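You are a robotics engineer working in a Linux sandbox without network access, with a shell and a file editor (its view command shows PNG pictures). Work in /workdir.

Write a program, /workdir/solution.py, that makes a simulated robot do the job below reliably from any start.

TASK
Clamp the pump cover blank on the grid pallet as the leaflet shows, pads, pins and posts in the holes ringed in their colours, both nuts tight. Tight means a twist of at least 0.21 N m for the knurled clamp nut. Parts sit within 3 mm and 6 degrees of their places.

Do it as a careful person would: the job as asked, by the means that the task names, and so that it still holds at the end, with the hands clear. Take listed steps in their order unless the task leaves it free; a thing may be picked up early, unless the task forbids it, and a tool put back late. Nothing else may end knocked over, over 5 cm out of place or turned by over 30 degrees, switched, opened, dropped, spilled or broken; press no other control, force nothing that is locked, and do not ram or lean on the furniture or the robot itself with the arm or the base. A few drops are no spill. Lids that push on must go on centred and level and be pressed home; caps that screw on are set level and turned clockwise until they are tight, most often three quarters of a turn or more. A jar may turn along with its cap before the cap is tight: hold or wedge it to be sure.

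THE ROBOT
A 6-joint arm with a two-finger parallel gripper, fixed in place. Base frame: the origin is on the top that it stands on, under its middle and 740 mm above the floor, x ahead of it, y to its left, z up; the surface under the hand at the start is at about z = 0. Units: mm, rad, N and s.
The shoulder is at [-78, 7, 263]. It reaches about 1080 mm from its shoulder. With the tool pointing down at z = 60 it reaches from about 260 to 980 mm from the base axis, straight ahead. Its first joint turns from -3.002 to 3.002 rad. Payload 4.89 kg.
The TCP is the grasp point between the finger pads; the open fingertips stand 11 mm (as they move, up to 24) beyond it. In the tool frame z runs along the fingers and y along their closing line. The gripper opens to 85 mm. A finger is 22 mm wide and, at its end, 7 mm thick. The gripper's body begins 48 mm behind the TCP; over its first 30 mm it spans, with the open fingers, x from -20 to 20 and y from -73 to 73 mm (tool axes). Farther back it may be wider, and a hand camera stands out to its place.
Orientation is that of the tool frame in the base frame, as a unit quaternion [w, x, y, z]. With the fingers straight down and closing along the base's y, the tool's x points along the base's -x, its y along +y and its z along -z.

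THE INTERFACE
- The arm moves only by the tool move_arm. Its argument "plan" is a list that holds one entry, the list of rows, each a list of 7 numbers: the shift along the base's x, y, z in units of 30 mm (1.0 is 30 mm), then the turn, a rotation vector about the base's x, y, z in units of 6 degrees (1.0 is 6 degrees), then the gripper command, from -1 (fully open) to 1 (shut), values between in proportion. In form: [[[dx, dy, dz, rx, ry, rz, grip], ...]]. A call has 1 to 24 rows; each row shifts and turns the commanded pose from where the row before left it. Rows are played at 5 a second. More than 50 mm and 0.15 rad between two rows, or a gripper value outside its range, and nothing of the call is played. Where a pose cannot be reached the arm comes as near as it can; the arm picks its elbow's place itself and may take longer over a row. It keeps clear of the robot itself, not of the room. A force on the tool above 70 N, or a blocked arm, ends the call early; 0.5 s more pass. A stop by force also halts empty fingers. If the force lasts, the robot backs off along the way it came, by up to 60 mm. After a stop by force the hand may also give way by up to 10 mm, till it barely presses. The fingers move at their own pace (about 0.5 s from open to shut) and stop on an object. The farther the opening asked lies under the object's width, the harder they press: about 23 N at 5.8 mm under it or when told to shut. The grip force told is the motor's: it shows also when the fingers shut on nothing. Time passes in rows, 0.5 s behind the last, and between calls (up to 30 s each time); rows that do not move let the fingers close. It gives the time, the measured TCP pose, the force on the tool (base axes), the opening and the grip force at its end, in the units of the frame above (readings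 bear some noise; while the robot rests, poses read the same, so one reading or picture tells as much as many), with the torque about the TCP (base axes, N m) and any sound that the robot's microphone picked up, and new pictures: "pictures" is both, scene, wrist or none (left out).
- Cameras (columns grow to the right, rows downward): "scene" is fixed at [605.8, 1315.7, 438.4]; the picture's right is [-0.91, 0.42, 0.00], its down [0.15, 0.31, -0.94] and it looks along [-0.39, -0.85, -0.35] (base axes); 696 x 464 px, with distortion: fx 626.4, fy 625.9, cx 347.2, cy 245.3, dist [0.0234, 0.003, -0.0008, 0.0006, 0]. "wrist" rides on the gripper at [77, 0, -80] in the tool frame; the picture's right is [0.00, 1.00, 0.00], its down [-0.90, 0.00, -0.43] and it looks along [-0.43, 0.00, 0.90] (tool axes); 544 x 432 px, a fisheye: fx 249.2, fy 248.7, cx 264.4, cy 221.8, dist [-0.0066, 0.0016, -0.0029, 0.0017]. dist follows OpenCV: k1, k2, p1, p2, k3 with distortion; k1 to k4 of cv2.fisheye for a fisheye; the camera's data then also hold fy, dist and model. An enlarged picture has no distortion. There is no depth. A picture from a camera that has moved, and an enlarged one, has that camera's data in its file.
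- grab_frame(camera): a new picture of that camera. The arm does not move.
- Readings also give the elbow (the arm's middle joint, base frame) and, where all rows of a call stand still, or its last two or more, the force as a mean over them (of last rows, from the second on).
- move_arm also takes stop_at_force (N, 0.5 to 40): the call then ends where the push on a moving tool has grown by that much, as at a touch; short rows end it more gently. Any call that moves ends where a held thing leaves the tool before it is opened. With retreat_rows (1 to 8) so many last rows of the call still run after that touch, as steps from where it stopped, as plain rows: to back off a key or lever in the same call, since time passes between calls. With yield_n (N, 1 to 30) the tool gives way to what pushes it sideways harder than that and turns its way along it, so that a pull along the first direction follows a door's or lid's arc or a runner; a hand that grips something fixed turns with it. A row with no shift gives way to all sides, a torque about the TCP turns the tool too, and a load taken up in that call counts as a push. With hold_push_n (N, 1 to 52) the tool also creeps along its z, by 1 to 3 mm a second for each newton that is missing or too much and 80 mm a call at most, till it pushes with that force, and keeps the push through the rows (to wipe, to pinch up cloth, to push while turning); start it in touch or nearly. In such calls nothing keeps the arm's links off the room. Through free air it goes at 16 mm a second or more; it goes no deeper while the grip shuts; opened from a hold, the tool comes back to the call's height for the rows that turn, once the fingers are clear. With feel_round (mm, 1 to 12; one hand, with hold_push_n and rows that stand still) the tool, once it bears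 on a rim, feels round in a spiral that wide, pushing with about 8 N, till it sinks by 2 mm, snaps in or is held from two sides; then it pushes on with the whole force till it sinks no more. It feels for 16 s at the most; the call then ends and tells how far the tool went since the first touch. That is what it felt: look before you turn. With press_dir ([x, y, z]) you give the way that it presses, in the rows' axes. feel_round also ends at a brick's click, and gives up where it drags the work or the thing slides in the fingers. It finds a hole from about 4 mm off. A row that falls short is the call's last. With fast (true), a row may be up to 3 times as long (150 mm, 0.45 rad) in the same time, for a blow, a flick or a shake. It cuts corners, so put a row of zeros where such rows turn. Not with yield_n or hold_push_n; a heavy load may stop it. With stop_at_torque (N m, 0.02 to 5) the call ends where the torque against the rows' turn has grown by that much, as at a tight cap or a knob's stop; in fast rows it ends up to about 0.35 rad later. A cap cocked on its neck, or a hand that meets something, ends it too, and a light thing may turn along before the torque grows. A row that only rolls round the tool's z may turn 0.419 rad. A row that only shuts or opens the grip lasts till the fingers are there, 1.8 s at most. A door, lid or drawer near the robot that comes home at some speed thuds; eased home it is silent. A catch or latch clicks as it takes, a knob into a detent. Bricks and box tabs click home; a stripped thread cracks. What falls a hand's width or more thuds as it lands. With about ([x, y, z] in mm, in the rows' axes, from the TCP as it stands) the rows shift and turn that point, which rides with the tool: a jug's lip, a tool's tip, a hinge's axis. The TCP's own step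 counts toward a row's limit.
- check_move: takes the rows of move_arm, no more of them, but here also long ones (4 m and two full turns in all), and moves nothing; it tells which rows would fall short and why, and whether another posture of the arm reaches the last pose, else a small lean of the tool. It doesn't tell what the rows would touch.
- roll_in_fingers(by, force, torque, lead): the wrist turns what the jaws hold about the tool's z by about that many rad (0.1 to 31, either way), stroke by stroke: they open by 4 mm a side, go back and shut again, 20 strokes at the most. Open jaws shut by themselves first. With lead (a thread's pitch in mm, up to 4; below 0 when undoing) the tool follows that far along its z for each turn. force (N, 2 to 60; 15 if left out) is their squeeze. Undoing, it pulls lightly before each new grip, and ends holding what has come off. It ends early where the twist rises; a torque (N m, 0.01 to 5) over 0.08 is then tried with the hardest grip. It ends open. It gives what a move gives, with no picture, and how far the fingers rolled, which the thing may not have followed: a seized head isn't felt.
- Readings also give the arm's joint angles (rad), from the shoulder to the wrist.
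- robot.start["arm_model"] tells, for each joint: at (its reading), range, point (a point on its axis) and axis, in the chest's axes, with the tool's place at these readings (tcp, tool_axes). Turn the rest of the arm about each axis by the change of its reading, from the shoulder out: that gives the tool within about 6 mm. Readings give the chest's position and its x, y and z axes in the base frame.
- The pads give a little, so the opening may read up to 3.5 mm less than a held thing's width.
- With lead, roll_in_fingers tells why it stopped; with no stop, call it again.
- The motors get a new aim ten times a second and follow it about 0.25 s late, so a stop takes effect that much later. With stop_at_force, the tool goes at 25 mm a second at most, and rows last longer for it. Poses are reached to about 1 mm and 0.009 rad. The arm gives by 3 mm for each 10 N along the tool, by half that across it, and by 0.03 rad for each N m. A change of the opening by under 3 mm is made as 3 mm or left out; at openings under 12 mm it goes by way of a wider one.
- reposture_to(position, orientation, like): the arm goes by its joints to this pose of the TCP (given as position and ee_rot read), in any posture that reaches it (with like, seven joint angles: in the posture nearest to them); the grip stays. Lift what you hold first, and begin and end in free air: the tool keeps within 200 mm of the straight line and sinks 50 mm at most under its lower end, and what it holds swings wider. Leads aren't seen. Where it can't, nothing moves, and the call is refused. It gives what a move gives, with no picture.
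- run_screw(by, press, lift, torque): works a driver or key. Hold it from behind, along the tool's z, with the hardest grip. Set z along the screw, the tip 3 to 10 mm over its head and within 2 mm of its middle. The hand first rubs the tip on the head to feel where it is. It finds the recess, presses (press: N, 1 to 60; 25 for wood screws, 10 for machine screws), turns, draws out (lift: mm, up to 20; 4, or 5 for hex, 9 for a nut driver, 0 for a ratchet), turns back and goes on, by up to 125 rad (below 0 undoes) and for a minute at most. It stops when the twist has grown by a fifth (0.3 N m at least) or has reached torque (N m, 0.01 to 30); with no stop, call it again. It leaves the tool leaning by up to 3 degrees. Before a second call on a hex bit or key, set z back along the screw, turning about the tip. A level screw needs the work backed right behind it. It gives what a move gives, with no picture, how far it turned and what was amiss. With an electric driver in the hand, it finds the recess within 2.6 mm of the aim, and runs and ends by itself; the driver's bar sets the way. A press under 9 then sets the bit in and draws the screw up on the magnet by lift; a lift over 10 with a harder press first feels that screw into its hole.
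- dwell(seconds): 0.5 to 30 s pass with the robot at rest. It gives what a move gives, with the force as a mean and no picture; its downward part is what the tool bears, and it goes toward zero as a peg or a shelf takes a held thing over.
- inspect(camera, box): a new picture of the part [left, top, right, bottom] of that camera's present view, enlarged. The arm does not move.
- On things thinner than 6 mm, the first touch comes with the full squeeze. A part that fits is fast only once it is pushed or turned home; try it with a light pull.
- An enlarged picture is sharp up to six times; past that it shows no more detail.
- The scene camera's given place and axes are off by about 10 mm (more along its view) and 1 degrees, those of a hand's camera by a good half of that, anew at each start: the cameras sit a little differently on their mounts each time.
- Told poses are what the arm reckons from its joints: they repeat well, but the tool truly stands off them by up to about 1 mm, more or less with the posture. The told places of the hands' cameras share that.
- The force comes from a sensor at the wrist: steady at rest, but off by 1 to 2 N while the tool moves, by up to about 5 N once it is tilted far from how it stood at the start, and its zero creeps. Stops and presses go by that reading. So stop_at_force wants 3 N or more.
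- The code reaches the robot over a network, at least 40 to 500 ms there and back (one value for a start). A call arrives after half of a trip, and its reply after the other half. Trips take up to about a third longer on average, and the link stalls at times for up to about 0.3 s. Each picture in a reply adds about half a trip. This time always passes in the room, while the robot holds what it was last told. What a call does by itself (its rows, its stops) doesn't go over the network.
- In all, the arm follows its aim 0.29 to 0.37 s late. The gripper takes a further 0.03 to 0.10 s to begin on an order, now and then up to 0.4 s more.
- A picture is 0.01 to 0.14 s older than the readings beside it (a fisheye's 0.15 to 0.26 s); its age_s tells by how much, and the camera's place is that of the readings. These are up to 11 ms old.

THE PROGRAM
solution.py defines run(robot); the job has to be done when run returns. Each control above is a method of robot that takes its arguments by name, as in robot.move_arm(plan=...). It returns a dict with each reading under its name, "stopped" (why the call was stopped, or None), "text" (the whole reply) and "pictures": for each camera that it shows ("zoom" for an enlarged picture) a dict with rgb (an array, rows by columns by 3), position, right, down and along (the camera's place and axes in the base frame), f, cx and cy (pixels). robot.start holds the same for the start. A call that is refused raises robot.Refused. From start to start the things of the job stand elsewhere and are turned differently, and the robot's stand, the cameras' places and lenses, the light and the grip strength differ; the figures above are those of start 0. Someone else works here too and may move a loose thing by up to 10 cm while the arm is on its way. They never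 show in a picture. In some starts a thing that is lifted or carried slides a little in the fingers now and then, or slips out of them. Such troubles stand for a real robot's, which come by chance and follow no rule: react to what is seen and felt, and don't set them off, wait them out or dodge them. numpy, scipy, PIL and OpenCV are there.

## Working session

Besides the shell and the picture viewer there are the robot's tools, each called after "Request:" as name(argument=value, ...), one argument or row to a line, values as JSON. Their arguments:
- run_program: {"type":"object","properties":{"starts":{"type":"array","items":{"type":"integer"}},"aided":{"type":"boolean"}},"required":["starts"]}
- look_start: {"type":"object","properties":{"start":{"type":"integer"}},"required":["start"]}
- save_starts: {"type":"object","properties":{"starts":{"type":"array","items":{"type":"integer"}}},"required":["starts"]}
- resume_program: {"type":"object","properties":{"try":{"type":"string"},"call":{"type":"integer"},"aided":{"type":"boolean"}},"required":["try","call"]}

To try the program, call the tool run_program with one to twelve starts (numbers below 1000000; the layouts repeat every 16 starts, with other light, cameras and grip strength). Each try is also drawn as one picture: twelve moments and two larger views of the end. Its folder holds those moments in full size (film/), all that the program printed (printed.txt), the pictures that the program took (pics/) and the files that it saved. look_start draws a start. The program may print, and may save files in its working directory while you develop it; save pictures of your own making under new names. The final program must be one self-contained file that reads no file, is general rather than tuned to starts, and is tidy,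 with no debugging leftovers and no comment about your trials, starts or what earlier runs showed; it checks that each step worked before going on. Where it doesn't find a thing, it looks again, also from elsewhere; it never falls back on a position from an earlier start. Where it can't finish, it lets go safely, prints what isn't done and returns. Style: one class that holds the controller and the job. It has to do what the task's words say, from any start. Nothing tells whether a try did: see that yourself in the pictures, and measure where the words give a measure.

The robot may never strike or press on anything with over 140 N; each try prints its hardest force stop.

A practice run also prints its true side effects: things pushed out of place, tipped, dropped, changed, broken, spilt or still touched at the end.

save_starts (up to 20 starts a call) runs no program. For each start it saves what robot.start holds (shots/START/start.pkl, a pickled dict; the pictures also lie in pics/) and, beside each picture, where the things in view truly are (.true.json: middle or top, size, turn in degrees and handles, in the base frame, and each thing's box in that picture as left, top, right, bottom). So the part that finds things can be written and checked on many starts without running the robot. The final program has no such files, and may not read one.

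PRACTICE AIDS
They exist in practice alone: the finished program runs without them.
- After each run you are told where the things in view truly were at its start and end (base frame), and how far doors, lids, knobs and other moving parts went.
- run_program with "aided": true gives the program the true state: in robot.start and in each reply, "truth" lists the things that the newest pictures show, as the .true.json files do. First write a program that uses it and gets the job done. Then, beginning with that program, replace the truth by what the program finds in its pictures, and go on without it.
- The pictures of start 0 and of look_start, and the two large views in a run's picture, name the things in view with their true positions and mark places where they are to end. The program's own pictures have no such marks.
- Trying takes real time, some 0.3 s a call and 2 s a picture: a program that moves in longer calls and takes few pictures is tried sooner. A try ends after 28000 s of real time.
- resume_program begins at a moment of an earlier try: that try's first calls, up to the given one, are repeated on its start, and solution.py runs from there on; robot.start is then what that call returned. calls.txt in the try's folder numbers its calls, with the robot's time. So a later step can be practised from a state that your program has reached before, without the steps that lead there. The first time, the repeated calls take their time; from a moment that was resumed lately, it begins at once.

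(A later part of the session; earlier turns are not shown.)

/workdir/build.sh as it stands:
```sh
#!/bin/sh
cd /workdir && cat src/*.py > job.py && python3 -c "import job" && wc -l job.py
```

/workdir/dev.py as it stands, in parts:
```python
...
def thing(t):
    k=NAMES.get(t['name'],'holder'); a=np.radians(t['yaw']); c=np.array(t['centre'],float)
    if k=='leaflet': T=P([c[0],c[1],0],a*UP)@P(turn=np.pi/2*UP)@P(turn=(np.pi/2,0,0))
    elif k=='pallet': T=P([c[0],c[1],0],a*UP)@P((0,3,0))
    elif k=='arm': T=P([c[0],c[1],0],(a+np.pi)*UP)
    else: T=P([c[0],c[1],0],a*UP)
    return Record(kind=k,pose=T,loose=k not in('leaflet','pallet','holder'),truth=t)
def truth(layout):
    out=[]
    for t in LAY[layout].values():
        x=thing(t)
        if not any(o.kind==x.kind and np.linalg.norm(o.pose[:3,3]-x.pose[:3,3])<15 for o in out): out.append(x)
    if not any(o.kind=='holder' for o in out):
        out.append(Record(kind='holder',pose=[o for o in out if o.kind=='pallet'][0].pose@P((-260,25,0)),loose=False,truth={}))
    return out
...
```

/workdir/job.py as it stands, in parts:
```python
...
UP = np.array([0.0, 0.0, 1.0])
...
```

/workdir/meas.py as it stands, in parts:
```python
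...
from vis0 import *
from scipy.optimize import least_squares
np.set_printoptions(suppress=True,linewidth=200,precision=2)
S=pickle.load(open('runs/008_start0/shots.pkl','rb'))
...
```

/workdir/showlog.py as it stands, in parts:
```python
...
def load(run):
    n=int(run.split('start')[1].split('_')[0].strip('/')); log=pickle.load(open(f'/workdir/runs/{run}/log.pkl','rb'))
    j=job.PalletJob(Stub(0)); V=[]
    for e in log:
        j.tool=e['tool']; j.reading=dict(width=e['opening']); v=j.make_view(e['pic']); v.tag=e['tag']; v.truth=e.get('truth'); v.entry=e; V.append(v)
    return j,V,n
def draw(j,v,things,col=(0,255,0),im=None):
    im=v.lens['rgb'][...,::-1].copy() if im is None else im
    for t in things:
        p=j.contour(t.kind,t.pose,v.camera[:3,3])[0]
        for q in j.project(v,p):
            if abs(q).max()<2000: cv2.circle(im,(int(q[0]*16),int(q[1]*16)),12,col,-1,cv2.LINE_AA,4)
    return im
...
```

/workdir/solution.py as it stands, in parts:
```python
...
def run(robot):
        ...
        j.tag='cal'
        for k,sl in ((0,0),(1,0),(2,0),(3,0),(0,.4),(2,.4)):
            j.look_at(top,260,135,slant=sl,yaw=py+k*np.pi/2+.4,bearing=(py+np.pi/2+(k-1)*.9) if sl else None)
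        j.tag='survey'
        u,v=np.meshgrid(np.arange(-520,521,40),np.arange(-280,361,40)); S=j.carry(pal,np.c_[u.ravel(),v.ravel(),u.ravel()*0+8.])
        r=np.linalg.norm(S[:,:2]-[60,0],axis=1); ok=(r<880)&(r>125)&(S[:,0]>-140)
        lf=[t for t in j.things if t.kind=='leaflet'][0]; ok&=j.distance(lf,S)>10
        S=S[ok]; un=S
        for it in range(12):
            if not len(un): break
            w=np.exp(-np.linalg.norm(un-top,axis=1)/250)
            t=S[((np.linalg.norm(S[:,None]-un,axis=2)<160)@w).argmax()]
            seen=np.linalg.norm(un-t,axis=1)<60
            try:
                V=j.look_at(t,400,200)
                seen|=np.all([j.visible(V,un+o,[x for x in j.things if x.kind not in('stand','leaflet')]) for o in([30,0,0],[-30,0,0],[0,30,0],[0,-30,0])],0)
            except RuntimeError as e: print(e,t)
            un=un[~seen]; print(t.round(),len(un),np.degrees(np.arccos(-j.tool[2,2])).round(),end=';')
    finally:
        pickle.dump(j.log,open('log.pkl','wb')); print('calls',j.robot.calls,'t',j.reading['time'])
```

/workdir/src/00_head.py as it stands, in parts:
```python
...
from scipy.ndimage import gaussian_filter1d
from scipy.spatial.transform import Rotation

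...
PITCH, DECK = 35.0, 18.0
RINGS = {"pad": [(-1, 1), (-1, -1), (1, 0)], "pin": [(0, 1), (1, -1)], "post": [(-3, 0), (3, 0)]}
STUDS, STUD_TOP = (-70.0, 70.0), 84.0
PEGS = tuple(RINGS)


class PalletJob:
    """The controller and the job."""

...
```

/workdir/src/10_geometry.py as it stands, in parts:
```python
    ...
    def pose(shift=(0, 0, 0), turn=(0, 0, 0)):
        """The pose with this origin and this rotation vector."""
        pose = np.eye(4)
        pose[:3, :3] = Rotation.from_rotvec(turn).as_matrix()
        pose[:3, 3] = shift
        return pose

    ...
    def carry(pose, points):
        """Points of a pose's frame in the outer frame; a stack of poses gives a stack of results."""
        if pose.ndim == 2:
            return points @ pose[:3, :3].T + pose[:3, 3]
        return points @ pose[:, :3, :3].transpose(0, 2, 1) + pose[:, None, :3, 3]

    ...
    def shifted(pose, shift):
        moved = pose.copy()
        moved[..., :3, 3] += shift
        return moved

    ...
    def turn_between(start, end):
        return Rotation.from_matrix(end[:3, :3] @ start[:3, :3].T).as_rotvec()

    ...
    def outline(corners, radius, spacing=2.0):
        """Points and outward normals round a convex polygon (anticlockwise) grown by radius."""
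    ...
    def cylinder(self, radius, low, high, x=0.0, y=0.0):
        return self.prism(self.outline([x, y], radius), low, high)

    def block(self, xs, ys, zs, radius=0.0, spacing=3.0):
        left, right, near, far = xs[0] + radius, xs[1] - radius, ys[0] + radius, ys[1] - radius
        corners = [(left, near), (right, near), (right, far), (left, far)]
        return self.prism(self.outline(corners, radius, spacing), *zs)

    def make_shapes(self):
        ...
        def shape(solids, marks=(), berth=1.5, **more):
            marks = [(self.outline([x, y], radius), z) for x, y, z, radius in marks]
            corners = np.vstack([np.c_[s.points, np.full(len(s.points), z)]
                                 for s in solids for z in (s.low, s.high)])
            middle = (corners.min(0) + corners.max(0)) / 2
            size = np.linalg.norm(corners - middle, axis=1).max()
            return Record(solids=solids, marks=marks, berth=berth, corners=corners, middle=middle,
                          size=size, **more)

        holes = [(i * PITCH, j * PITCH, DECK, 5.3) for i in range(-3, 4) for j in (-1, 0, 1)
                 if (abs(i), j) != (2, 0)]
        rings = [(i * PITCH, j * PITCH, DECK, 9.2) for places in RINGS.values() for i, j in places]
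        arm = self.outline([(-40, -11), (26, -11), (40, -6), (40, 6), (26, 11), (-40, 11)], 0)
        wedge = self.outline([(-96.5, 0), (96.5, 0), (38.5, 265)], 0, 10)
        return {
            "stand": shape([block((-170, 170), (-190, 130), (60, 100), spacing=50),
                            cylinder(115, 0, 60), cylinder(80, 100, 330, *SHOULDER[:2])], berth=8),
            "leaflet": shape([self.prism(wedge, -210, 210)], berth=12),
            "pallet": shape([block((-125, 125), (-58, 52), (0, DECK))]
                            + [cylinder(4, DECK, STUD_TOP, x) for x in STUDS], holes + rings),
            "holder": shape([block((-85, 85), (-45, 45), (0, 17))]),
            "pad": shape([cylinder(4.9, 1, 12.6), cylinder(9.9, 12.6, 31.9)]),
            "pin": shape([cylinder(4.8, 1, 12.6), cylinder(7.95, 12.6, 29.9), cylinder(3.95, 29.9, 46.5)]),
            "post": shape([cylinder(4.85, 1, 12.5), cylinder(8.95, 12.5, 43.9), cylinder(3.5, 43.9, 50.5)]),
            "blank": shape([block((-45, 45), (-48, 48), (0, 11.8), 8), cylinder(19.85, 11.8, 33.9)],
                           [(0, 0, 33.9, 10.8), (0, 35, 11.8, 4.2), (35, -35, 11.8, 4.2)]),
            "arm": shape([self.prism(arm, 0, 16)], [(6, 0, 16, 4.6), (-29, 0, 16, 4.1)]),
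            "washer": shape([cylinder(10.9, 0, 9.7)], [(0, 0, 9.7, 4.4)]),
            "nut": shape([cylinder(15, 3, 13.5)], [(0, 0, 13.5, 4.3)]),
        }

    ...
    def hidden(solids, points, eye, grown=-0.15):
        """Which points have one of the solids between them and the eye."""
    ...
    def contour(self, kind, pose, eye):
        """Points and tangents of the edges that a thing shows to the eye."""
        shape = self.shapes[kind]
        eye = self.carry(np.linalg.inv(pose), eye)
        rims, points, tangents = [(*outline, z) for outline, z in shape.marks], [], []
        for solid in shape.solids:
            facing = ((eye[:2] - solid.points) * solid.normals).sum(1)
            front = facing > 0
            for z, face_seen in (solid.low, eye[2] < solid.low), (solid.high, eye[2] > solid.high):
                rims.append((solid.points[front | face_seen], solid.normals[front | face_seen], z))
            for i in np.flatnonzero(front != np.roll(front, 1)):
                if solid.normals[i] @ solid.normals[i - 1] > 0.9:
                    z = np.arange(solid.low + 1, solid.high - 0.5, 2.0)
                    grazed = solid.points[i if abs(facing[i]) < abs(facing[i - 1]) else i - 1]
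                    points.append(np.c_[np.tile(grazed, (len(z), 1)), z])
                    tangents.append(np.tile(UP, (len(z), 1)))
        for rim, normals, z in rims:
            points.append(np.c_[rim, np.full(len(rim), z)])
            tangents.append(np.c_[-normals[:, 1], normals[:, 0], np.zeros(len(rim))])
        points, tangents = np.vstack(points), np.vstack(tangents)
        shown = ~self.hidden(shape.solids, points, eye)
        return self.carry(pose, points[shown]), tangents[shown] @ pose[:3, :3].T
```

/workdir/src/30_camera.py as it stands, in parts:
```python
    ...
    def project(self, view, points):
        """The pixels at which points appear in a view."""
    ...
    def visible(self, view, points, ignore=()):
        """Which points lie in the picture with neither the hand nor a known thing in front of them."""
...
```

View /workdir/t.png

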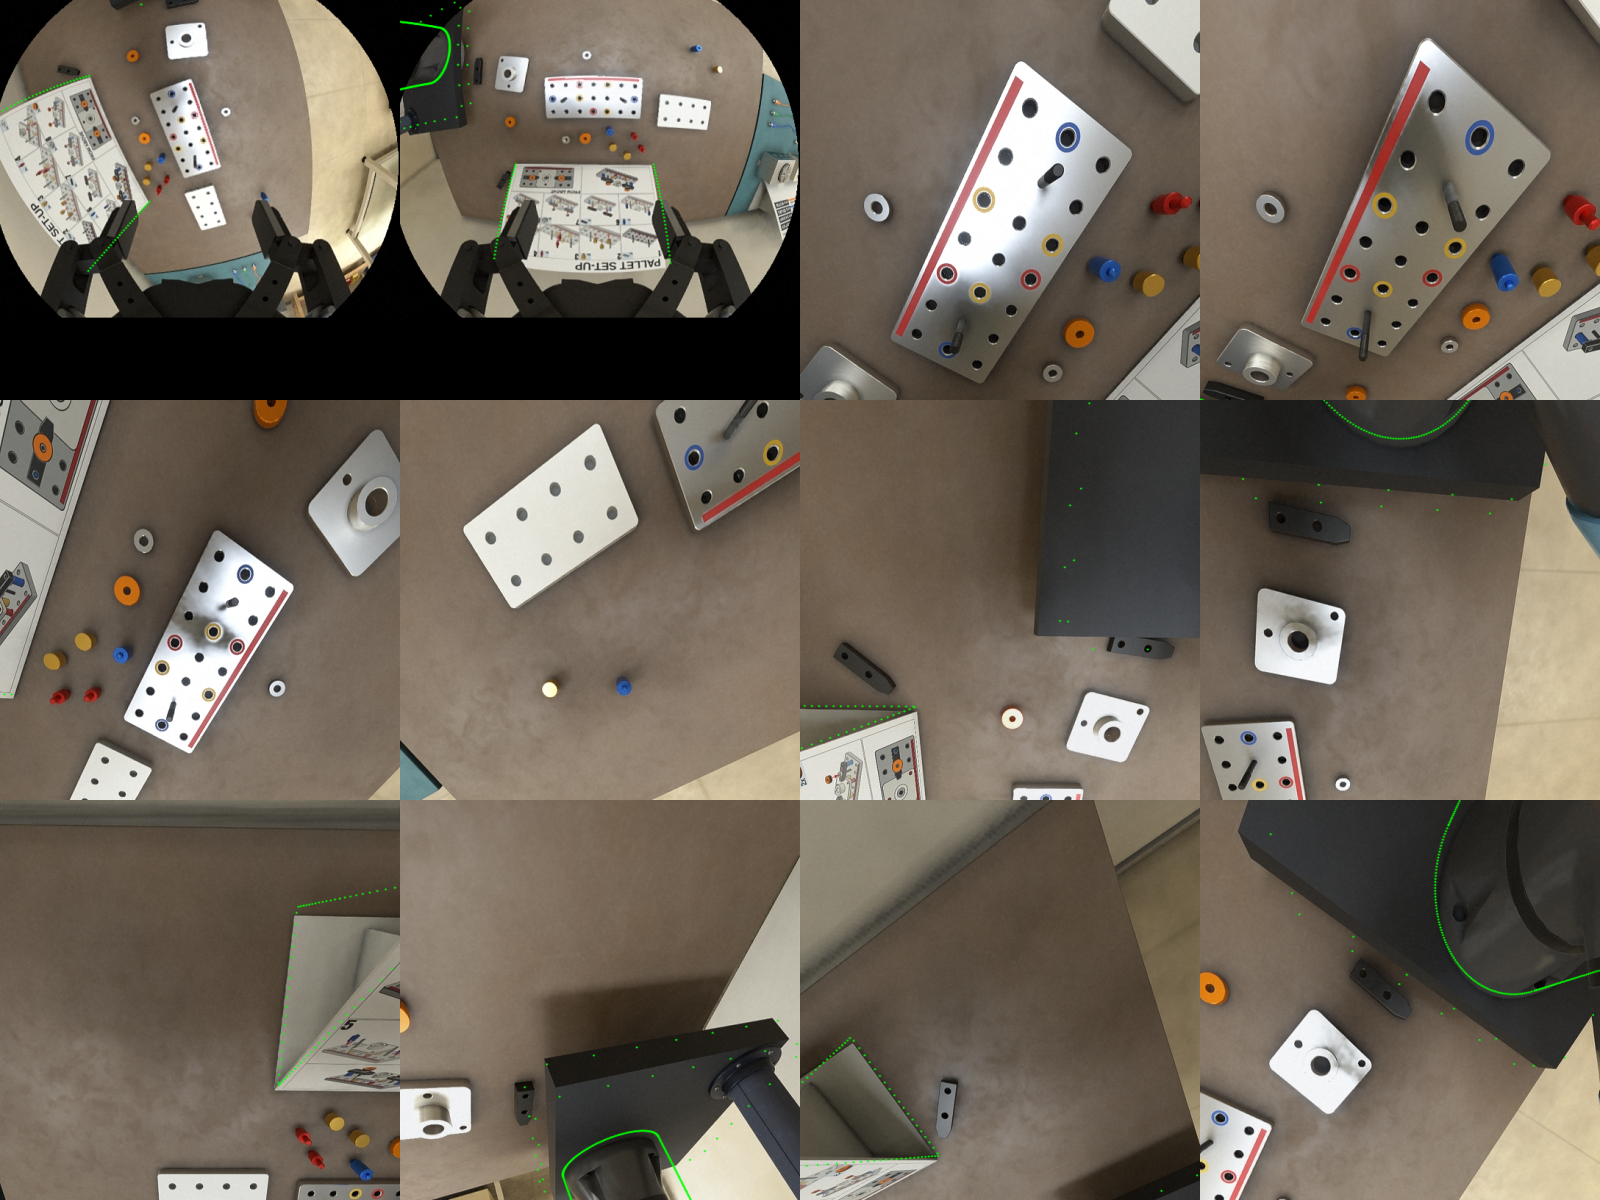

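```bash
cd /workdir; cat > src/40_fit.py <<'E'
    # ------------------------------------------------------------------ fitting shapes to pictures

    def edges(self, view, thing, reach):
        """Finds the picture's edges within reach (mm) of a thing's visible contour.

        For each point of the contour it gives how far aside the edge lies (mm), how clear it is
        (0 to 1), and the direction in which the point would have to move to get there.
        """
        eye = view.camera[:3, 3]
        points, tangents = self.contour(thing.kind, thing.pose, eye)
        total = len(points)
        shown = self.visible(view, points, [thing])
        points, tangents = points[shown], tangents[shown]
        if len(points) < 8:
            return None
        across = np.cross(points - eye, tangents)
        across /= np.linalg.norm(across, axis=1, keepdims=True).clip(1e-6)
        pixels = self.project(view, points)
        along = self.project(view, points + 0.1 * tangents) - pixels
        along /= np.linalg.norm(along, axis=1, keepdims=True).clip(1e-9)
        normals = along[:, ::-1] * [1, -1]
        scale = 10 * ((self.project(view, points + 0.1 * across) - pixels) * normals).sum(1)
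        span = max(1.5, reach * np.median(abs(scale)))
        steps = np.arange(-np.ceil(span) - 2, np.ceil(span) + 2.1, 0.5)
        profiles = 0
        for slide in -1.5, 0, 1.5:
            spots = ((pixels + slide * along)[:, None] + normals[:, None] * steps[:, None]).astype(np.float32)
            profiles += cv2.remap(view.image, spots, None, cv2.INTER_LINEAR, borderMode=cv2.BORDER_REPLICATE)
        slopes = np.linalg.norm(gaussian_filter1d(profiles, 1.5, axis=1, order=1, mode="nearest"), axis=2) / 1.5
        before, slope, after = slopes[:, :-2], slopes[:, 1:-1], slopes[:, 2:]
        clear = np.where((slope > before) & (slope >= after), slope ** 2 / (slope ** 2 + 0.03 ** 2), 0)
        best = np.arange(len(points)), (clear * slope ** 0.3 * np.exp(-(steps[1:-1] / span) ** 2)).argmax(1)
        bend = (before[best] - 2 * slope[best] + after[best]).clip(max=-1e-9)
        aside = steps[1:-1][best[1]] + 0.25 * ((before[best] - after[best]) / bend).clip(-1, 1)
        grain = 1 / abs(scale).clip(0.05)
        return Record(points=points, across=across, aside=aside * grain * np.sign(scale), clear=clear[best],
                      grain=grain, share=len(points) / total)

    @staticmethod
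    def weights(edges, reach):
        """Weights that make a whole contour count about as much as a dozen good measurements."""
        noise = 0.1 + 0.3 * edges.grain
        agree = 1 / (1 + (edges.aside / np.maximum(1.5 * noise, reach / 3)) ** 2)
        return 12 * edges.clear * agree ** 2 / noise ** 2 / max(len(noise), 60)

    def fit(self, thing, views, spread, axes=np.eye(3), reaches=(3, 2, 1.5, 1, 0.7)):
        """Moves a thing to where the views show it, and gives how well it matches them (0 to 1).

        spread tells how far it may be off: mm along the axes, then rad about them.
        """
        stiffness, moved = np.diag(1 / np.square(spread)), np.zeros(6)
        for reach in reaches:
            centre = self.carry(thing.pose, self.shapes[thing.kind].middle)
            matrix, pull = stiffness.copy(), -stiffness @ moved
            for edges in filter(None, (self.edges(view, thing, reach) for view in views)):
                effect = np.c_[edges.across @ axes, np.cross(edges.points - centre, edges.across) @ axes]
                weighted = effect.T * self.weights(edges, reach)
                matrix += weighted @ effect
                pull += weighted @ edges.aside
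            step = np.linalg.solve(matrix, pull)
            moved += step
            thing.pose = self.pose(centre + axes @ step[:3], axes @ step[3:]) @ self.shifted(thing.pose, -centre)
        return self.match(thing, views)

    def match(self, thing, views):
        """The share of a thing's contour that lies on edges in the views; nil if it is mostly hidden."""
        scores = [np.mean(edges.clear * np.exp(-0.5 * (edges.aside / (0.25 + 0.7 * edges.grain)) ** 2))
                  for edges in (self.edges(view, thing, 1.0) for view in views) if edges and edges.share > 0.3]
        return float(np.mean(scores)) if scores else 0.0

    def calibrate(self, views):
        """Finds how the camera truly sits on the hand, from views of the pallet from several sides."""
        pallet = self.pallet
        stiffness = np.diag(1 / np.square([30, 30, 0.3, 0.001, 0.001, 1, 8, 8, 8, 0.02, 0.02, 0.02]))
        found = []
        for view in views:
            seen = self.refind(pallet, view, 25)
            if seen:
                found.append((view, self.contour("pallet", seen.pose, view.camera[:3, 3])[0], seen.pose))
        if len(found) < 4:
            raise RuntimeError("the pallet shows in too few pictures")
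        moved = np.zeros(12)
        for reach in 0, 0, 0, 1.5, 1, 0.7, 0.7:
            matrix, pull = stiffness.copy(), -stiffness @ moved
            for view, points, seen in found:
                eye, axes = view.camera[:3, 3], view.camera[:3, :3]
                if reach:
                    edges = self.edges(view, pallet, reach)
                    points, across, aside = edges.points, edges.across, edges.aside
                    weights = self.weights(edges, reach)
                else:
                    rays = self.carry(view.camera @ np.linalg.inv(view.told @ self.first_fix), points) - eye
                    points = self.carry(pallet.pose @ np.linalg.inv(seen), points)
                    across = np.cross(rays, axes.T[np.arange(len(rays)) % 2])
                    across /= np.linalg.norm(across, axis=1, keepdims=True)
                    aside, weights = ((eye - points) * across).sum(1), 50 / len(points)
                effect = np.c_[across, np.cross(points - pallet.pose[:3, 3], across),
                               -across @ axes, -np.cross(points - eye, across) @ axes]
                matrix += effect.T * weights @ effect
                pull += effect.T * weights @ aside
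            step = np.linalg.solve(matrix, pull)
            moved += step
            origin = pallet.pose[:3, 3]
            pallet.pose = self.pose(origin + step[:3], step[3:6]) @ self.shifted(pallet.pose, -origin)
            self.camera_fix = self.camera_fix @ self.pose(step[6:9], step[9:])
            for view in views:
                view.camera = view.told @ self.camera_fix
        if self.match(pallet, views) < 0.5:
            raise RuntimeError("the pictures of the pallet do not agree")

E
sed -i 's/view.told @ self.first_fix/view.told/' src/40_fit.py
cat > src/50_detect.py <<'E'
    # ------------------------------------------------------------------ finding things

    def edge_map(self, view, corner, size, cell, height):
        """How clearly edges run which way (as doubled angles), on a level grid at that height."""
        fine = int(np.clip(np.ceil(cell * view.lens["f"] / view.camera[2, 3]), 1, 2))
        xs, ys = (start + (np.arange(count * fine) - (fine - 1) / 2) * cell / fine
                  for start, count in zip(corner, size))
        points = np.dstack([*np.meshgrid(xs, ys), np.full((len(ys), len(xs)), height)])
        pixels = self.project(view, points).astype(np.float32)
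        level = cv2.remap(view.image, pixels, None, cv2.INTER_LINEAR, borderValue=(np.nan,) * 3)
        dy, dx = np.nan_to_num(np.gradient(level, cell / fine, axis=(0, 1)))
        tensor = np.dstack([(dx * dx - dy * dy).sum(2), (2 * dx * dy).sum(2), (dx * dx + dy * dy).sum(2)])
        tensor = cv2.GaussianBlur(cv2.resize(tensor, tuple(size), interpolation=cv2.INTER_AREA), (0, 0), 0.5)
        return (tensor[..., :2] / (tensor[..., 2:] + 0.035 ** 2)).astype(np.float32)

    def propose(self, view, kind, rest, height, turns, centre, radius):
        """The likeliest poses of a thing near centre, from its edges at about that height.

        rest is the pose in which it rests there, but for its place and its turn about the vertical.
        """
        size = self.shapes[kind].size
        cell = 1.0 if size < 30 else 2.0 if size < 100 else 3.0
        points, tangents = self.contour(kind, rest, 1e4 * UP + 1)
        level = abs(points[:, 2] - height) < (1 if abs(rest[2, 2]) > 0.9 else 6)
        places, ways = points[level, :2] @ [1, 1j] / cell, np.angle(tangents[level, :2] @ [1, 1j])
        half = int(abs(places).max()) + 2
        count = int(radius / cell)
        corner = centre[:2] - (count + half) * cell
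        field = self.edge_map(view, corner, [2 * (count + half) + 1] * 2, cell, height)
        best, best_turn = np.zeros((2, 2 * count + 1, 2 * count + 1), np.float32)
        for turn in turns:
            spots, normals = places * np.exp(1j * turn) + half * (1 + 1j), -np.exp(2j * (ways + turn))
            pattern = np.zeros((2 * half + 1, 2 * half + 1, 2), np.float32)
            cells = spots.imag.round().astype(int), spots.real.round().astype(int)
            np.add.at(pattern, cells, np.c_[normals.real, normals.imag] / len(spots))
            score = cv2.matchTemplate(field, pattern, cv2.TM_CCORR)
            best_turn[score > best] = turn
            best = np.maximum(best, score)
        peaks = np.argwhere((best > 0.3) & (best == cv2.dilate(best, np.ones((11, 11), np.uint8))))
        return [(best[y, x], self.pose((*centre[:2] + cell * (np.array([x, y]) - count), 0),
                                       best_turn[y, x] * UP) @ rest)
                for y, x in sorted(peaks, key=lambda peak: -best[tuple(peak)])]

    def refind(self, thing, view, radius):
        """A copy of a thing that rests as it does, at the place near it where the view shows it."""
        origin, size = thing.pose[:3, 3], self.shapes[thing.kind].size
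        rest = self.shifted(thing.pose, -origin * [1, 1, 0])
        height = origin[2] + self.shapes[thing.kind].face
        guesses = self.propose(view, thing.kind, rest, height, np.arange(-4, 5) * 2 / size, origin, radius)
        known = thing.pose
        for _, guess in guesses[:2]:
            thing.pose = guess
            matched = self.fit(thing, [view], (10, 10, 0.3, 0.001, 0.001, 0.2))
            seen, thing.pose = Record(kind=thing.kind, pose=thing.pose), known
            if matched > 0.4:
                return seen
        return None

E
sed -i 's/+ \[cylinder(4, DECK, STUD_TOP, x) for x in STUDS\], holes + rings),/+ [cylinder(4, DECK, STUD_TOP, x) for x in STUDS], holes + rings, face=DECK),/' src/10_geometry.py
./build.sh
cat > t_cal.py <<'E'
from showlog import *
np.set_printoptions(suppress=True,precision=3,linewidth=200)
def prep(run):
    j,V,n=load(run); j.things+=truth(n%16); j.pallet=[t for t in j.things if t.kind=='pallet'][0]
    C=[v for v in V if v.tag=='cal']; j.calibrate(C)
    for v in V: v.camera=v.told@j.camera_fix
    return j,V,n
if __name__=='__main__':
  for run in sys.argv[1:]:
    t=time.time(); j,V,n=prep(run); print(time.time()-t,j.camera_fix[:3,3],j.turn_between(np.eye(4),j.camera_fix),j.pallet.pose[:3,3])
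    for v in V:
        p=j.pallet.pose; m0=j.match(j.pallet,[v]); m=j.fit(j.pallet,[v],(10,10,.3,.001,.001,.2))
        if m: print(v.tag,round(m0,2),round(m,2),j.pallet.pose[:3,3]-p[:3,3],j.turn_between(p,j.pallet.pose)[2].round(4))
        j.pallet.pose=p
  cv2.imwrite('t.png',np.hstack([cv2.resize(draw(j,V[i],[j.pallet]),None,fx=1.5,fy=1.5) for i in (2,6)]))
E
python3 t_cal.py 012_start13 012_start10
```

```text
650 job.py
2.7343990802764893 [-1.83   3.596  2.919] [-0.002  0.008 -0.004] [ 400.888 -224.784   -0.068]
first 0.55 0.62 [0.574 0.967 0.   ] 0.0001
leaflet 0.51 0.58 [-0.61  0.63 -0.  ] -0.0009
cal 0.84 0.85 [-0.007 -0.08  -0.023] 0.0004
cal 0.86 0.86 [-0.047  0.013  0.037] 0.0003
cal 0.86 0.87 [ 0.01  -0.101  0.044] 0.0008
cal 0.87 0.87 [ 0.023 -0.071  0.036] 0.0002
cal 0.8 0.81 [-0.058  0.126  0.003] -0.0006
cal 0.75 0.79 [-0.004  0.28  -0.016] -0.0025
survey 0.8 0.89 [-0.637 -0.245 -0.   ] 0.0012
survey 0.81 0.82 [-0.036  0.179 -0.005] -0.0
survey 0.67 0.74 [-0.356 -0.258 -0.021] 0.0014
survey 0.73 0.75 [-0.11  -0.31   0.007] -0.0034
survey 0.74 0.75 [-0.094  0.048  0.008] -0.0033
survey 0.73 0.74 [-0.041 -0.285  0.007] -0.0029
survey 0.74 0.75 [ 0.033 -0.197  0.004] -0.0031Traceback (most recent call last):
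  File "/workdir/t_cal.py", line 10, in <module>
    t=time.time(); j,V,n=prep(run); print(time.time()-t,j.camera_fix[:3,3],j.turn_between(np.eye(4),j.camera_fix),j.pallet.pose[:3,3])
                         ~~~~^^^^^
  File "/workdir/t_cal.py", line 5, in prep
    C=[v for v in V if v.tag=='cal']; j.calibrate(C)
                                      ~~~~~~~~~~~^^^
  File "/workdir/job.py", line 588, in calibrate
    raise RuntimeError("the pictures of the pallet do not agree")
RuntimeError: the pictures of the pallet do not agree
```

View /workdir/t.png

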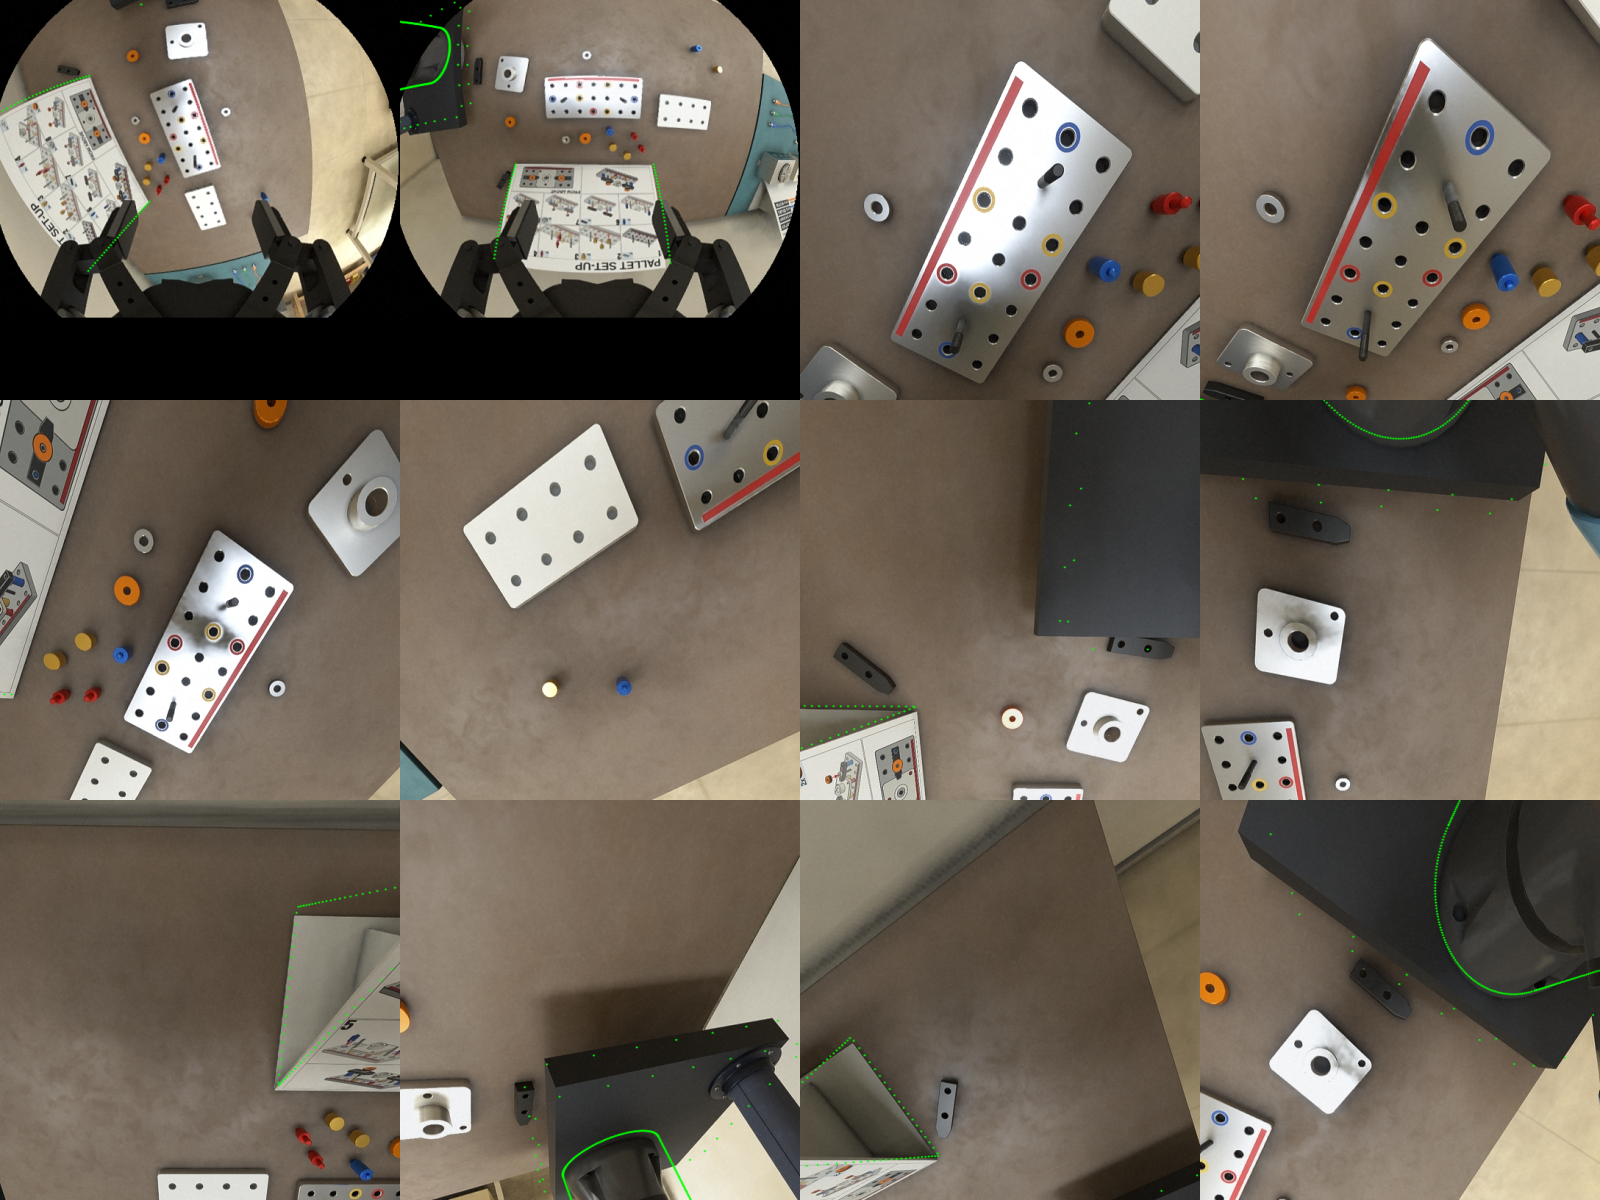

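```bash
cd /workdir; python3 - <<'E'
s=open('src/40_fit.py').read()
i=s.index('    def calibrate')
s=s[:i]+'''    def calibrate(self, views):
        """Finds how the camera truly sits on the hand, from views of the pallet from several sides."""
        holes = np.array([(i * PITCH, j * PITCH, DECK) for i in (-3, -1, 1, 3) for j in (-1, 1)])
        rough, sightings = self.pallet.pose, []
        for view in views:
            if self.refind(self.pallet, view, 25, (10, 10, 8, 0.02, 0.02, 0.2)):
                sightings.append((view, self.project(view, self.carry(self.pallet.pose, holes))))
            self.pallet.pose = rough
        if len(sightings) < 4:
            raise RuntimeError("the pallet shows in too few pictures")

        def misfit(guess):
            self.pallet.pose = rough @ self.pose(guess[:3], guess[3] * UP)
            self.camera_fix = self.pose(guess[4:7], guess[7:])
            for view in views:
                view.camera = view.told @ self.camera_fix
            errors = [self.project(view, self.carry(self.pallet.pose, holes)) - pixels for view, pixels in sightings]
            return np.r_[np.ravel(errors), 2 * self.pallet.pose[2, 3]]

        best = least_squares(misfit, np.zeros(10), loss="soft_l1", x_scale="jac").x
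        if np.median(abs(misfit(best))) > 1.5:
            raise RuntimeError("the pictures of the pallet do not agree")

'''
open('src/40_fit.py','w').write(s)
s=open('src/50_detect.py').read()
i=s.index('    def refind')
s=s[:i]+'''    def refind(self, thing, view, radius, spread=RESTING):
        """Moves a thing to the place within radius where the view shows it; False if there is none."""
        known, shape = thing.pose, self.shapes[thing.kind]
        origin = known[:3, 3]
        rest = self.shifted(known, -origin * [1, 1, 0])
        turns = np.arange(-4, 5) * 2 / shape.size
        for _, guess in self.propose(view, thing.kind, rest, origin[2] + shape.face, turns, origin, radius)[:2]:
            thing.pose = guess
            if self.fit(thing, [view], spread) > 0.5:
                return True
        thing.pose = known
        return False

'''
open('src/50_detect.py','w').write(s)
s=open('src/00_head.py').read()
s=s.replace('from scipy.spatial.transform','from scipy.optimize import least_squares\nfrom scipy.spatial.transform')
s=s.replace('PEGS = tuple(RINGS)\n','PEGS = tuple(RINGS)\n\n# How far a fit may move a thing that rests on a known surface: mm along x, y, z, then rad about them.\nRESTING = (10, 10, 0.3, 0.001, 0.001, 0.2)\n')
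open('src/00_head.py','w').write(s)
E
./build.sh; python3 t_cal.py 012_start13 012_start10
```

```text
635 job.py
2.071593999862671 [-1.683  3.74   2.947] [-0.001  0.008 -0.006] [ 400.94  -224.782   -0.102]
first 0.51 0.62 [ 0.134  1.333 -0.002] 0.0006
leaflet 0.5 0.59 [-0.722  0.669 -0.002] -0.0008
cal 0.84 0.85 [-0.109 -0.119 -0.017] 0.0011
cal 0.86 0.86 [-0.093 -0.052  0.037] 0.0009
cal 0.85 0.87 [ 0.03  -0.087  0.05 ] 0.0013
cal 0.86 0.87 [ 0.01  -0.017  0.046] 0.0008
cal 0.81 0.81 [-0.107  0.116  0.014] -0.0004
cal 0.75 0.79 [-0.004  0.284 -0.012] -0.0018
survey 0.79 0.89 [-0.613 -0.317  0.002] 0.0018
survey 0.69 0.82 [-0.508  0.723 -0.011] 0.0006
survey 0.75 0.75 [-0.001 -0.016 -0.015] 0.0018
survey 0.68 0.74 [-0.491 -0.243  0.008] -0.0026
survey 0.69 0.74 [-0.454  0.109  0.009] -0.0024
survey 0.69 0.73 [-0.363 -0.227  0.008] -0.002
survey 0.71 0.74 [-0.311 -0.133  0.007] -0.0022
1.5452361106872559 [-1.769 -6.226 -8.545] [-0.008  0.01  -0.007] [ 500.001 -175.018    0.035]
first 0.58 0.6 [ 0.826 -0.751 -0.007] 0.0001
leaflet 0.59 0.6 [ 0.033 -0.284 -0.005] -0.0021
cal 0.62 0.65 [ 0.36   0.042 -0.079] -0.0005
cal 0.61 0.64 [ 0.377  0.139 -0.071] 0.0009
cal 0.66 0.67 [ 0.185 -0.097 -0.08 ] -0.0012
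cal 0.61 0.64 [ 0.403  0.027 -0.074] -0.0008
cal 0.66 0.67 [ 0.161 -0.24  -0.063] -0.0
cal 0.57 0.62 [ 0.675 -0.252 -0.042] 0.0001
survey 0.68 0.79 [ 0.917 -0.049 -0.055] -0.0004
survey 0.34 0.5 [ 0.956 -0.86   0.003] 0.0038
survey 0.48 0.72 [0.956 0.501 0.005] -0.0045
```

View /workdir/t.png

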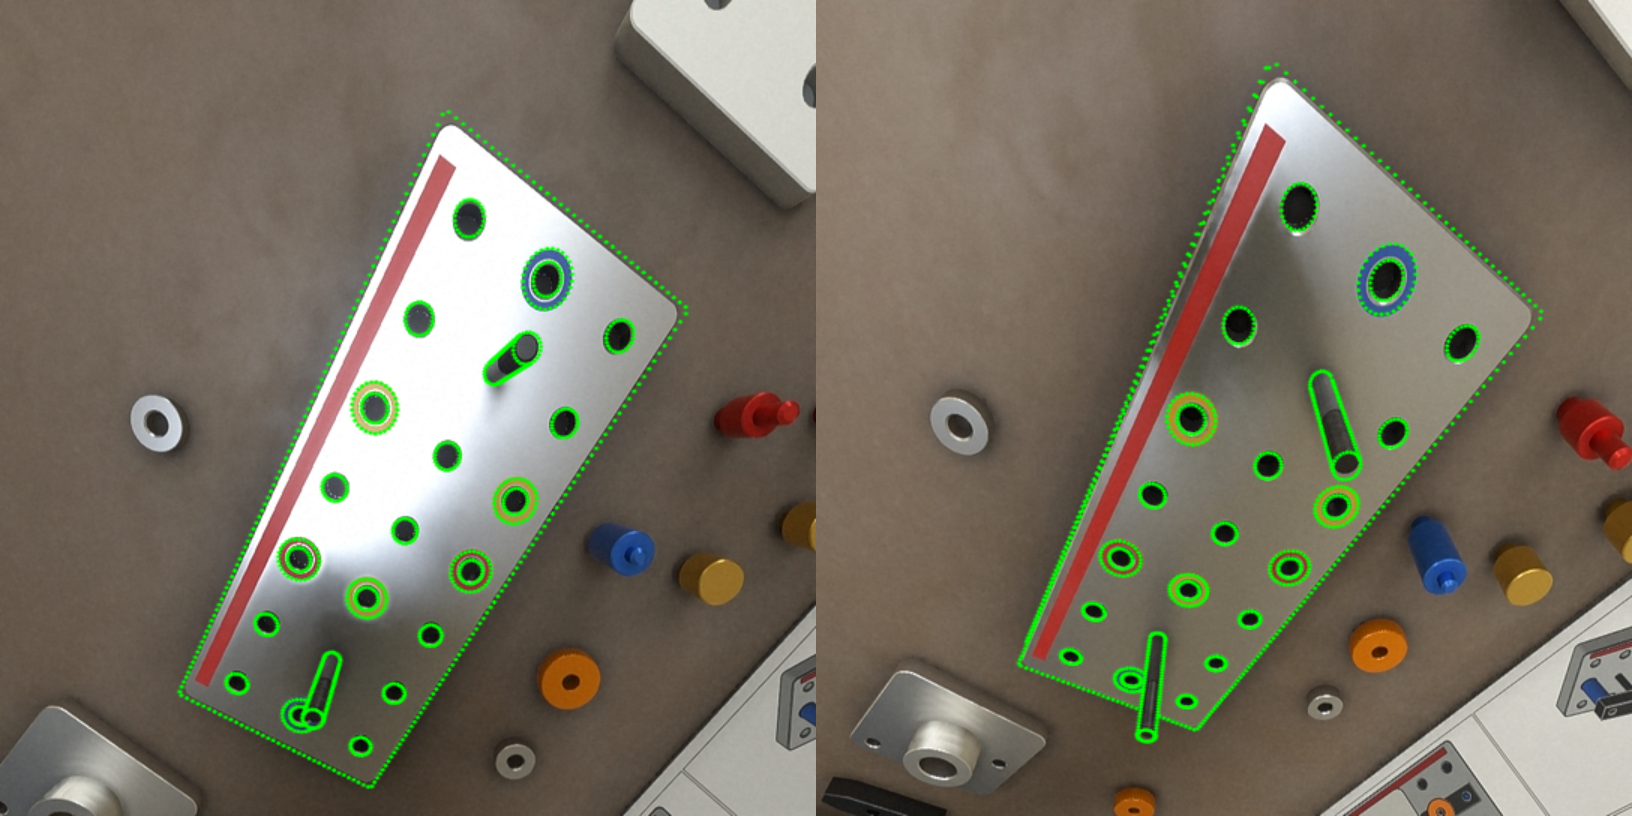

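```bash
cd /workdir; cat > t_dim.py <<'E'
from t_cal import *
from scipy.optimize import minimize
D=[prep(r) for r in ('012_start10','012_start13')]
def grad(v,P,Tn,j,ign):
    ok=j.visible(v,P,ign); P,Tn=P[ok],Tn[ok]
    if len(P)==0: return np.zeros(0)
    q=j.project(v,P); t=j.project(v,P+.1*Tn)-q; t/=np.linalg.norm(t,axis=1)[:,None]+1e-9; n=t[:,::-1]*[1,-1]
    f=lambda x:cv2.remap(v.image,x[None].astype(np.float32),None,cv2.INTER_LINEAR)[0]
    g=np.linalg.norm(f(q+.7*n)-f(q-.7*n),axis=1); return g**2/(g**2+.08**2)
def scanline(name,kind,mk,vals):
    out=[]
    for x in vals:
        P,Tn=mk(x); g=[]
        for j,V,n in D:
            th=[t for t in j.things if t.kind==kind][0]; ign=[t for t in j.things if t.kind==kind or t.kind=='stand']
            for v in V:
                if v.tag in('cal','survey'): g.append(grad(v,j.carry(th.pose,P),Tn@th.pose[:3,:3].T,j,ign))
        out.append(np.concatenate(g).mean())
    out=np.array(out); pk=[i for i in range(1,len(out)-1) if out[i]>out[i-1] and out[i]>=out[i+1] and out[i]>.4*out.max()]
    print(name,[(np.round(vals[i],2).tolist(),round(float(out[i]),2)) for i in pk])
def line(a,b): 
    a,b=np.array(a,float),np.array(b,float); return np.linspace(a,b,30),np.tile((b-a)/np.linalg.norm(b-a),(30,1))
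def circ(r,cs,z):
    a=np.arange(16)*np.pi/8; return np.vstack([np.c_[c[0]+r*np.cos(a),c[1]+r*np.sin(a),0*a+z] for c in cs]),np.tile(np.c_[-np.sin(a),np.cos(a),0*a],(len(cs),1))
A=np.arange
if __name__=='__main__':
  for z in (100,):
    scanline(f'x1 z{z}','stand',lambda x:line((x,-150,z),(x,100,z)),A(120,190,.5))
    scanline(f'y0 z{z}','stand',lambda y:line((-100,y,z),(130,y,z)),A(-240,-170,.5))
    scanline(f'y1 z{z}','stand',lambda y:line((50,y,z),(140,y,z)),A(70,160,.5))
    scanline(f'x0 z{z}','stand',lambda x:line((x,-200,z),(x,-170,z)),A(-200,-110,.5))
  scanline('zs y0','stand',lambda z:line((-100,-210,z),(130,-210,z)),A(30,130,.5))
  scanline('zs x1','stand',lambda z:line((150,-150,z),(150,100,z)),A(30,130,.5))
  scanline('px+','pallet',lambda x:line((x,-45,18),(x,45,18)),A(110,130,.1))
  scanline('px-','pallet',lambda x:line((-x,-45,18),(-x,45,18)),A(110,130,.1))
  scanline('py+','pallet',lambda y:line((-110,y,18),(110,y,18)),A(45,60,.1))
  scanline('py-','pallet',lambda y:line((-110,-y,18),(110,-y,18)),A(42,62,.1))
  scanline('stripe end','pallet',lambda x:line((x,-53,18),(x,-49,18)),A(105,130,.1))
  scanline('hole','pallet',lambda r:circ(r,[(105,35),(70,35),(70,-35),(0,0),(-35,0),(-105,-35)],18),A(3,8,.05))
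  scanline('ring','pallet',lambda r:circ(r,[(105,0),(-105,0),(0,35),(35,-35),(35,0),(-35,35)],18),A(3,11,.05))
E
python3 t_dim.py
```

```text
x1 z100 [(151.0, 0.48), (156.0, 0.25), (161.5, 0.3)]
y0 z100 [(-214.5, 0.63)]
y1 z100 [(128.5, 0.33), (154.5, 0.14), (158.0, 0.15)]
x0 z100 []
zs y0 [(62.0, 0.42), (87.5, 0.19), (89.0, 0.19), (96.5, 0.45)]
zs x1 [(60.0, 0.44), (100.0, 0.39)]
px+ [(123.3, 0.47), (124.9, 0.72)]
px- [(124.5, 0.72), (125.3, 0.7)]
py+ [(51.4, 0.9)]
py- [(47.2, 0.95), (53.7, 0.95), (57.5, 0.91)]
stripe end [(115.2, 0.75), (123.0, 0.45), (125.0, 0.69)]
hole [(5.05, 0.91), (5.3, 0.91)]
ring [(5.35, 0.95), (9.4, 0.88)]/workdir/t_dim.py:18: RuntimeWarning: Mean of empty slice.
  out.append(np.concatenate(g).mean())
numpy/_core/_methods.py:144: RuntimeWarning: invalid value encountered in scalar divide
  ret = ret.dtype.type(ret / rcount)
```

```bash
cd /workdir; python3 - <<'E'
s=open('src/10_geometry.py').read()
s=s.replace('''            marks = [(self.outline([x, y], radius), z) for x, y, z, radius in marks]
''','')
s=s.replace('''        holes = [(i * PITCH, j * PITCH, DECK, 5.3) for i in range(-3, 4) for j in (-1, 0, 1)
                 if (abs(i), j) != (2, 0)]
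        rings = [(i * PITCH, j * PITCH, DECK, 9.2) for places in RINGS.values() for i, j in places]
''','''        def ring(radius, z, x=0.0, y=0.0):
            return cylinder(radius, z, z, x, y)

        deck = [ring(5.15, DECK, i * PITCH, j * PITCH) for i in range(-3, 4) for j in (-1, 0, 1)
                if (abs(i), j) != (2, 0)]
        deck += [ring(9.3, DECK, i * PITCH, j * PITCH) for places in RINGS.values() for i, j in places]
        deck += [block((-115, 115), (-53.6, -47.2), (DECK, DECK))]
''')
s=s.replace('block((-170, 170), (-190, 130), (60, 100), spacing=50)','block((-150, 150), (-213, 128), (60, 100), spacing=50)')
s=s.replace('block((-125, 125), (-58, 52), (0, DECK))]','block((-124.5, 124.5), (-57.5, 51.5), (0.5, DECK), 5)]').replace('holes + rings, face','deck, face')
s=s.replace('[(0, 0, 33.9, 10.8), (0, 35, 11.8, 4.2), (35, -35, 11.8, 4.2)])','[ring(10.8, 33.9), ring(4.2, 11.8, 0, 35), ring(4.2, 11.8, 35, -35)], face=11.8)')
s=s.replace('[(6, 0, 16, 4.6), (-29, 0, 16, 4.1)])','[ring(4.6, 16, 6), ring(4.1, 16, -29)], face=16)')
s=s.replace('[(0, 0, 9.7, 4.4)])','[ring(4.4, 9.7)], face=9.7)').replace('[(0, 0, 13.5, 4.3)])','[ring(4.3, 13.5)], face=13.5)')
s=s.replace('(0, 17))])','(0, 17), 5)], face=17)').replace('12.6, 31.9)])','12.6, 31.9)], face=31.9)').replace('29.9, 46.5)])','29.9, 46.5)],\n                         face=29.9)').replace('43.9, 50.5)])','43.9, 50.5)],\n                          face=43.9)')
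s=s.replace('[(*outline, z) for outline, z in shape.marks]','[(mark.points, mark.normals, mark.high) for mark in shape.marks]')
open('src/10_geometry.py','w').write(s)
s=open('solution.py').read()
s=s.replace("seen=np.linalg.norm(un-t,axis=1)<60","seen=np.linalg.norm(un-t,axis=1)<(120 if it<7 else 160)").replace("range(12)","range(9)")
open('solution.py','w').write(s)
E
./build.sh; python3 t_cal.py 012_start10; python3 showlog.py 012_start13 "[11,12,15,16]"
```

```text
640 job.py
1.2704541683197021 [-1.466 -4.11  -8.995] [-0.001  0.009 -0.004] [ 500.222 -175.132    0.031]
first 0.6 0.64 [-0.209 -0.498  0.003] -0.0015
leaflet 0.61 0.65 [-0.331  0.5   -0.001] -0.0005
cal 0.8 0.82 [ 0.207 -0.018 -0.116] -0.0017
cal 0.76 0.82 [ 0.539  0.153 -0.144] -0.0016
cal 0.8 0.84 [ 0.314 -0.049 -0.139] -0.0013
cal 0.8 0.83 [ 0.24   0.147 -0.137] -0.0013
cal 0.79 0.82 [ 0.052 -0.175 -0.072] -0.0017
cal 0.72 0.8 [ 0.677 -0.063 -0.119] -0.0026
survey 0.86 0.91 [ 0.297 -0.322 -0.063] -0.0014
survey 0.59 0.74 [ 1.235 -0.344 -0.016] -0.0006
survey 0.67 0.79 [-0.266  0.411  0.001] -0.0032
survey 0.73 0.8 [0.106 0.507 0.011] -0.0024
```

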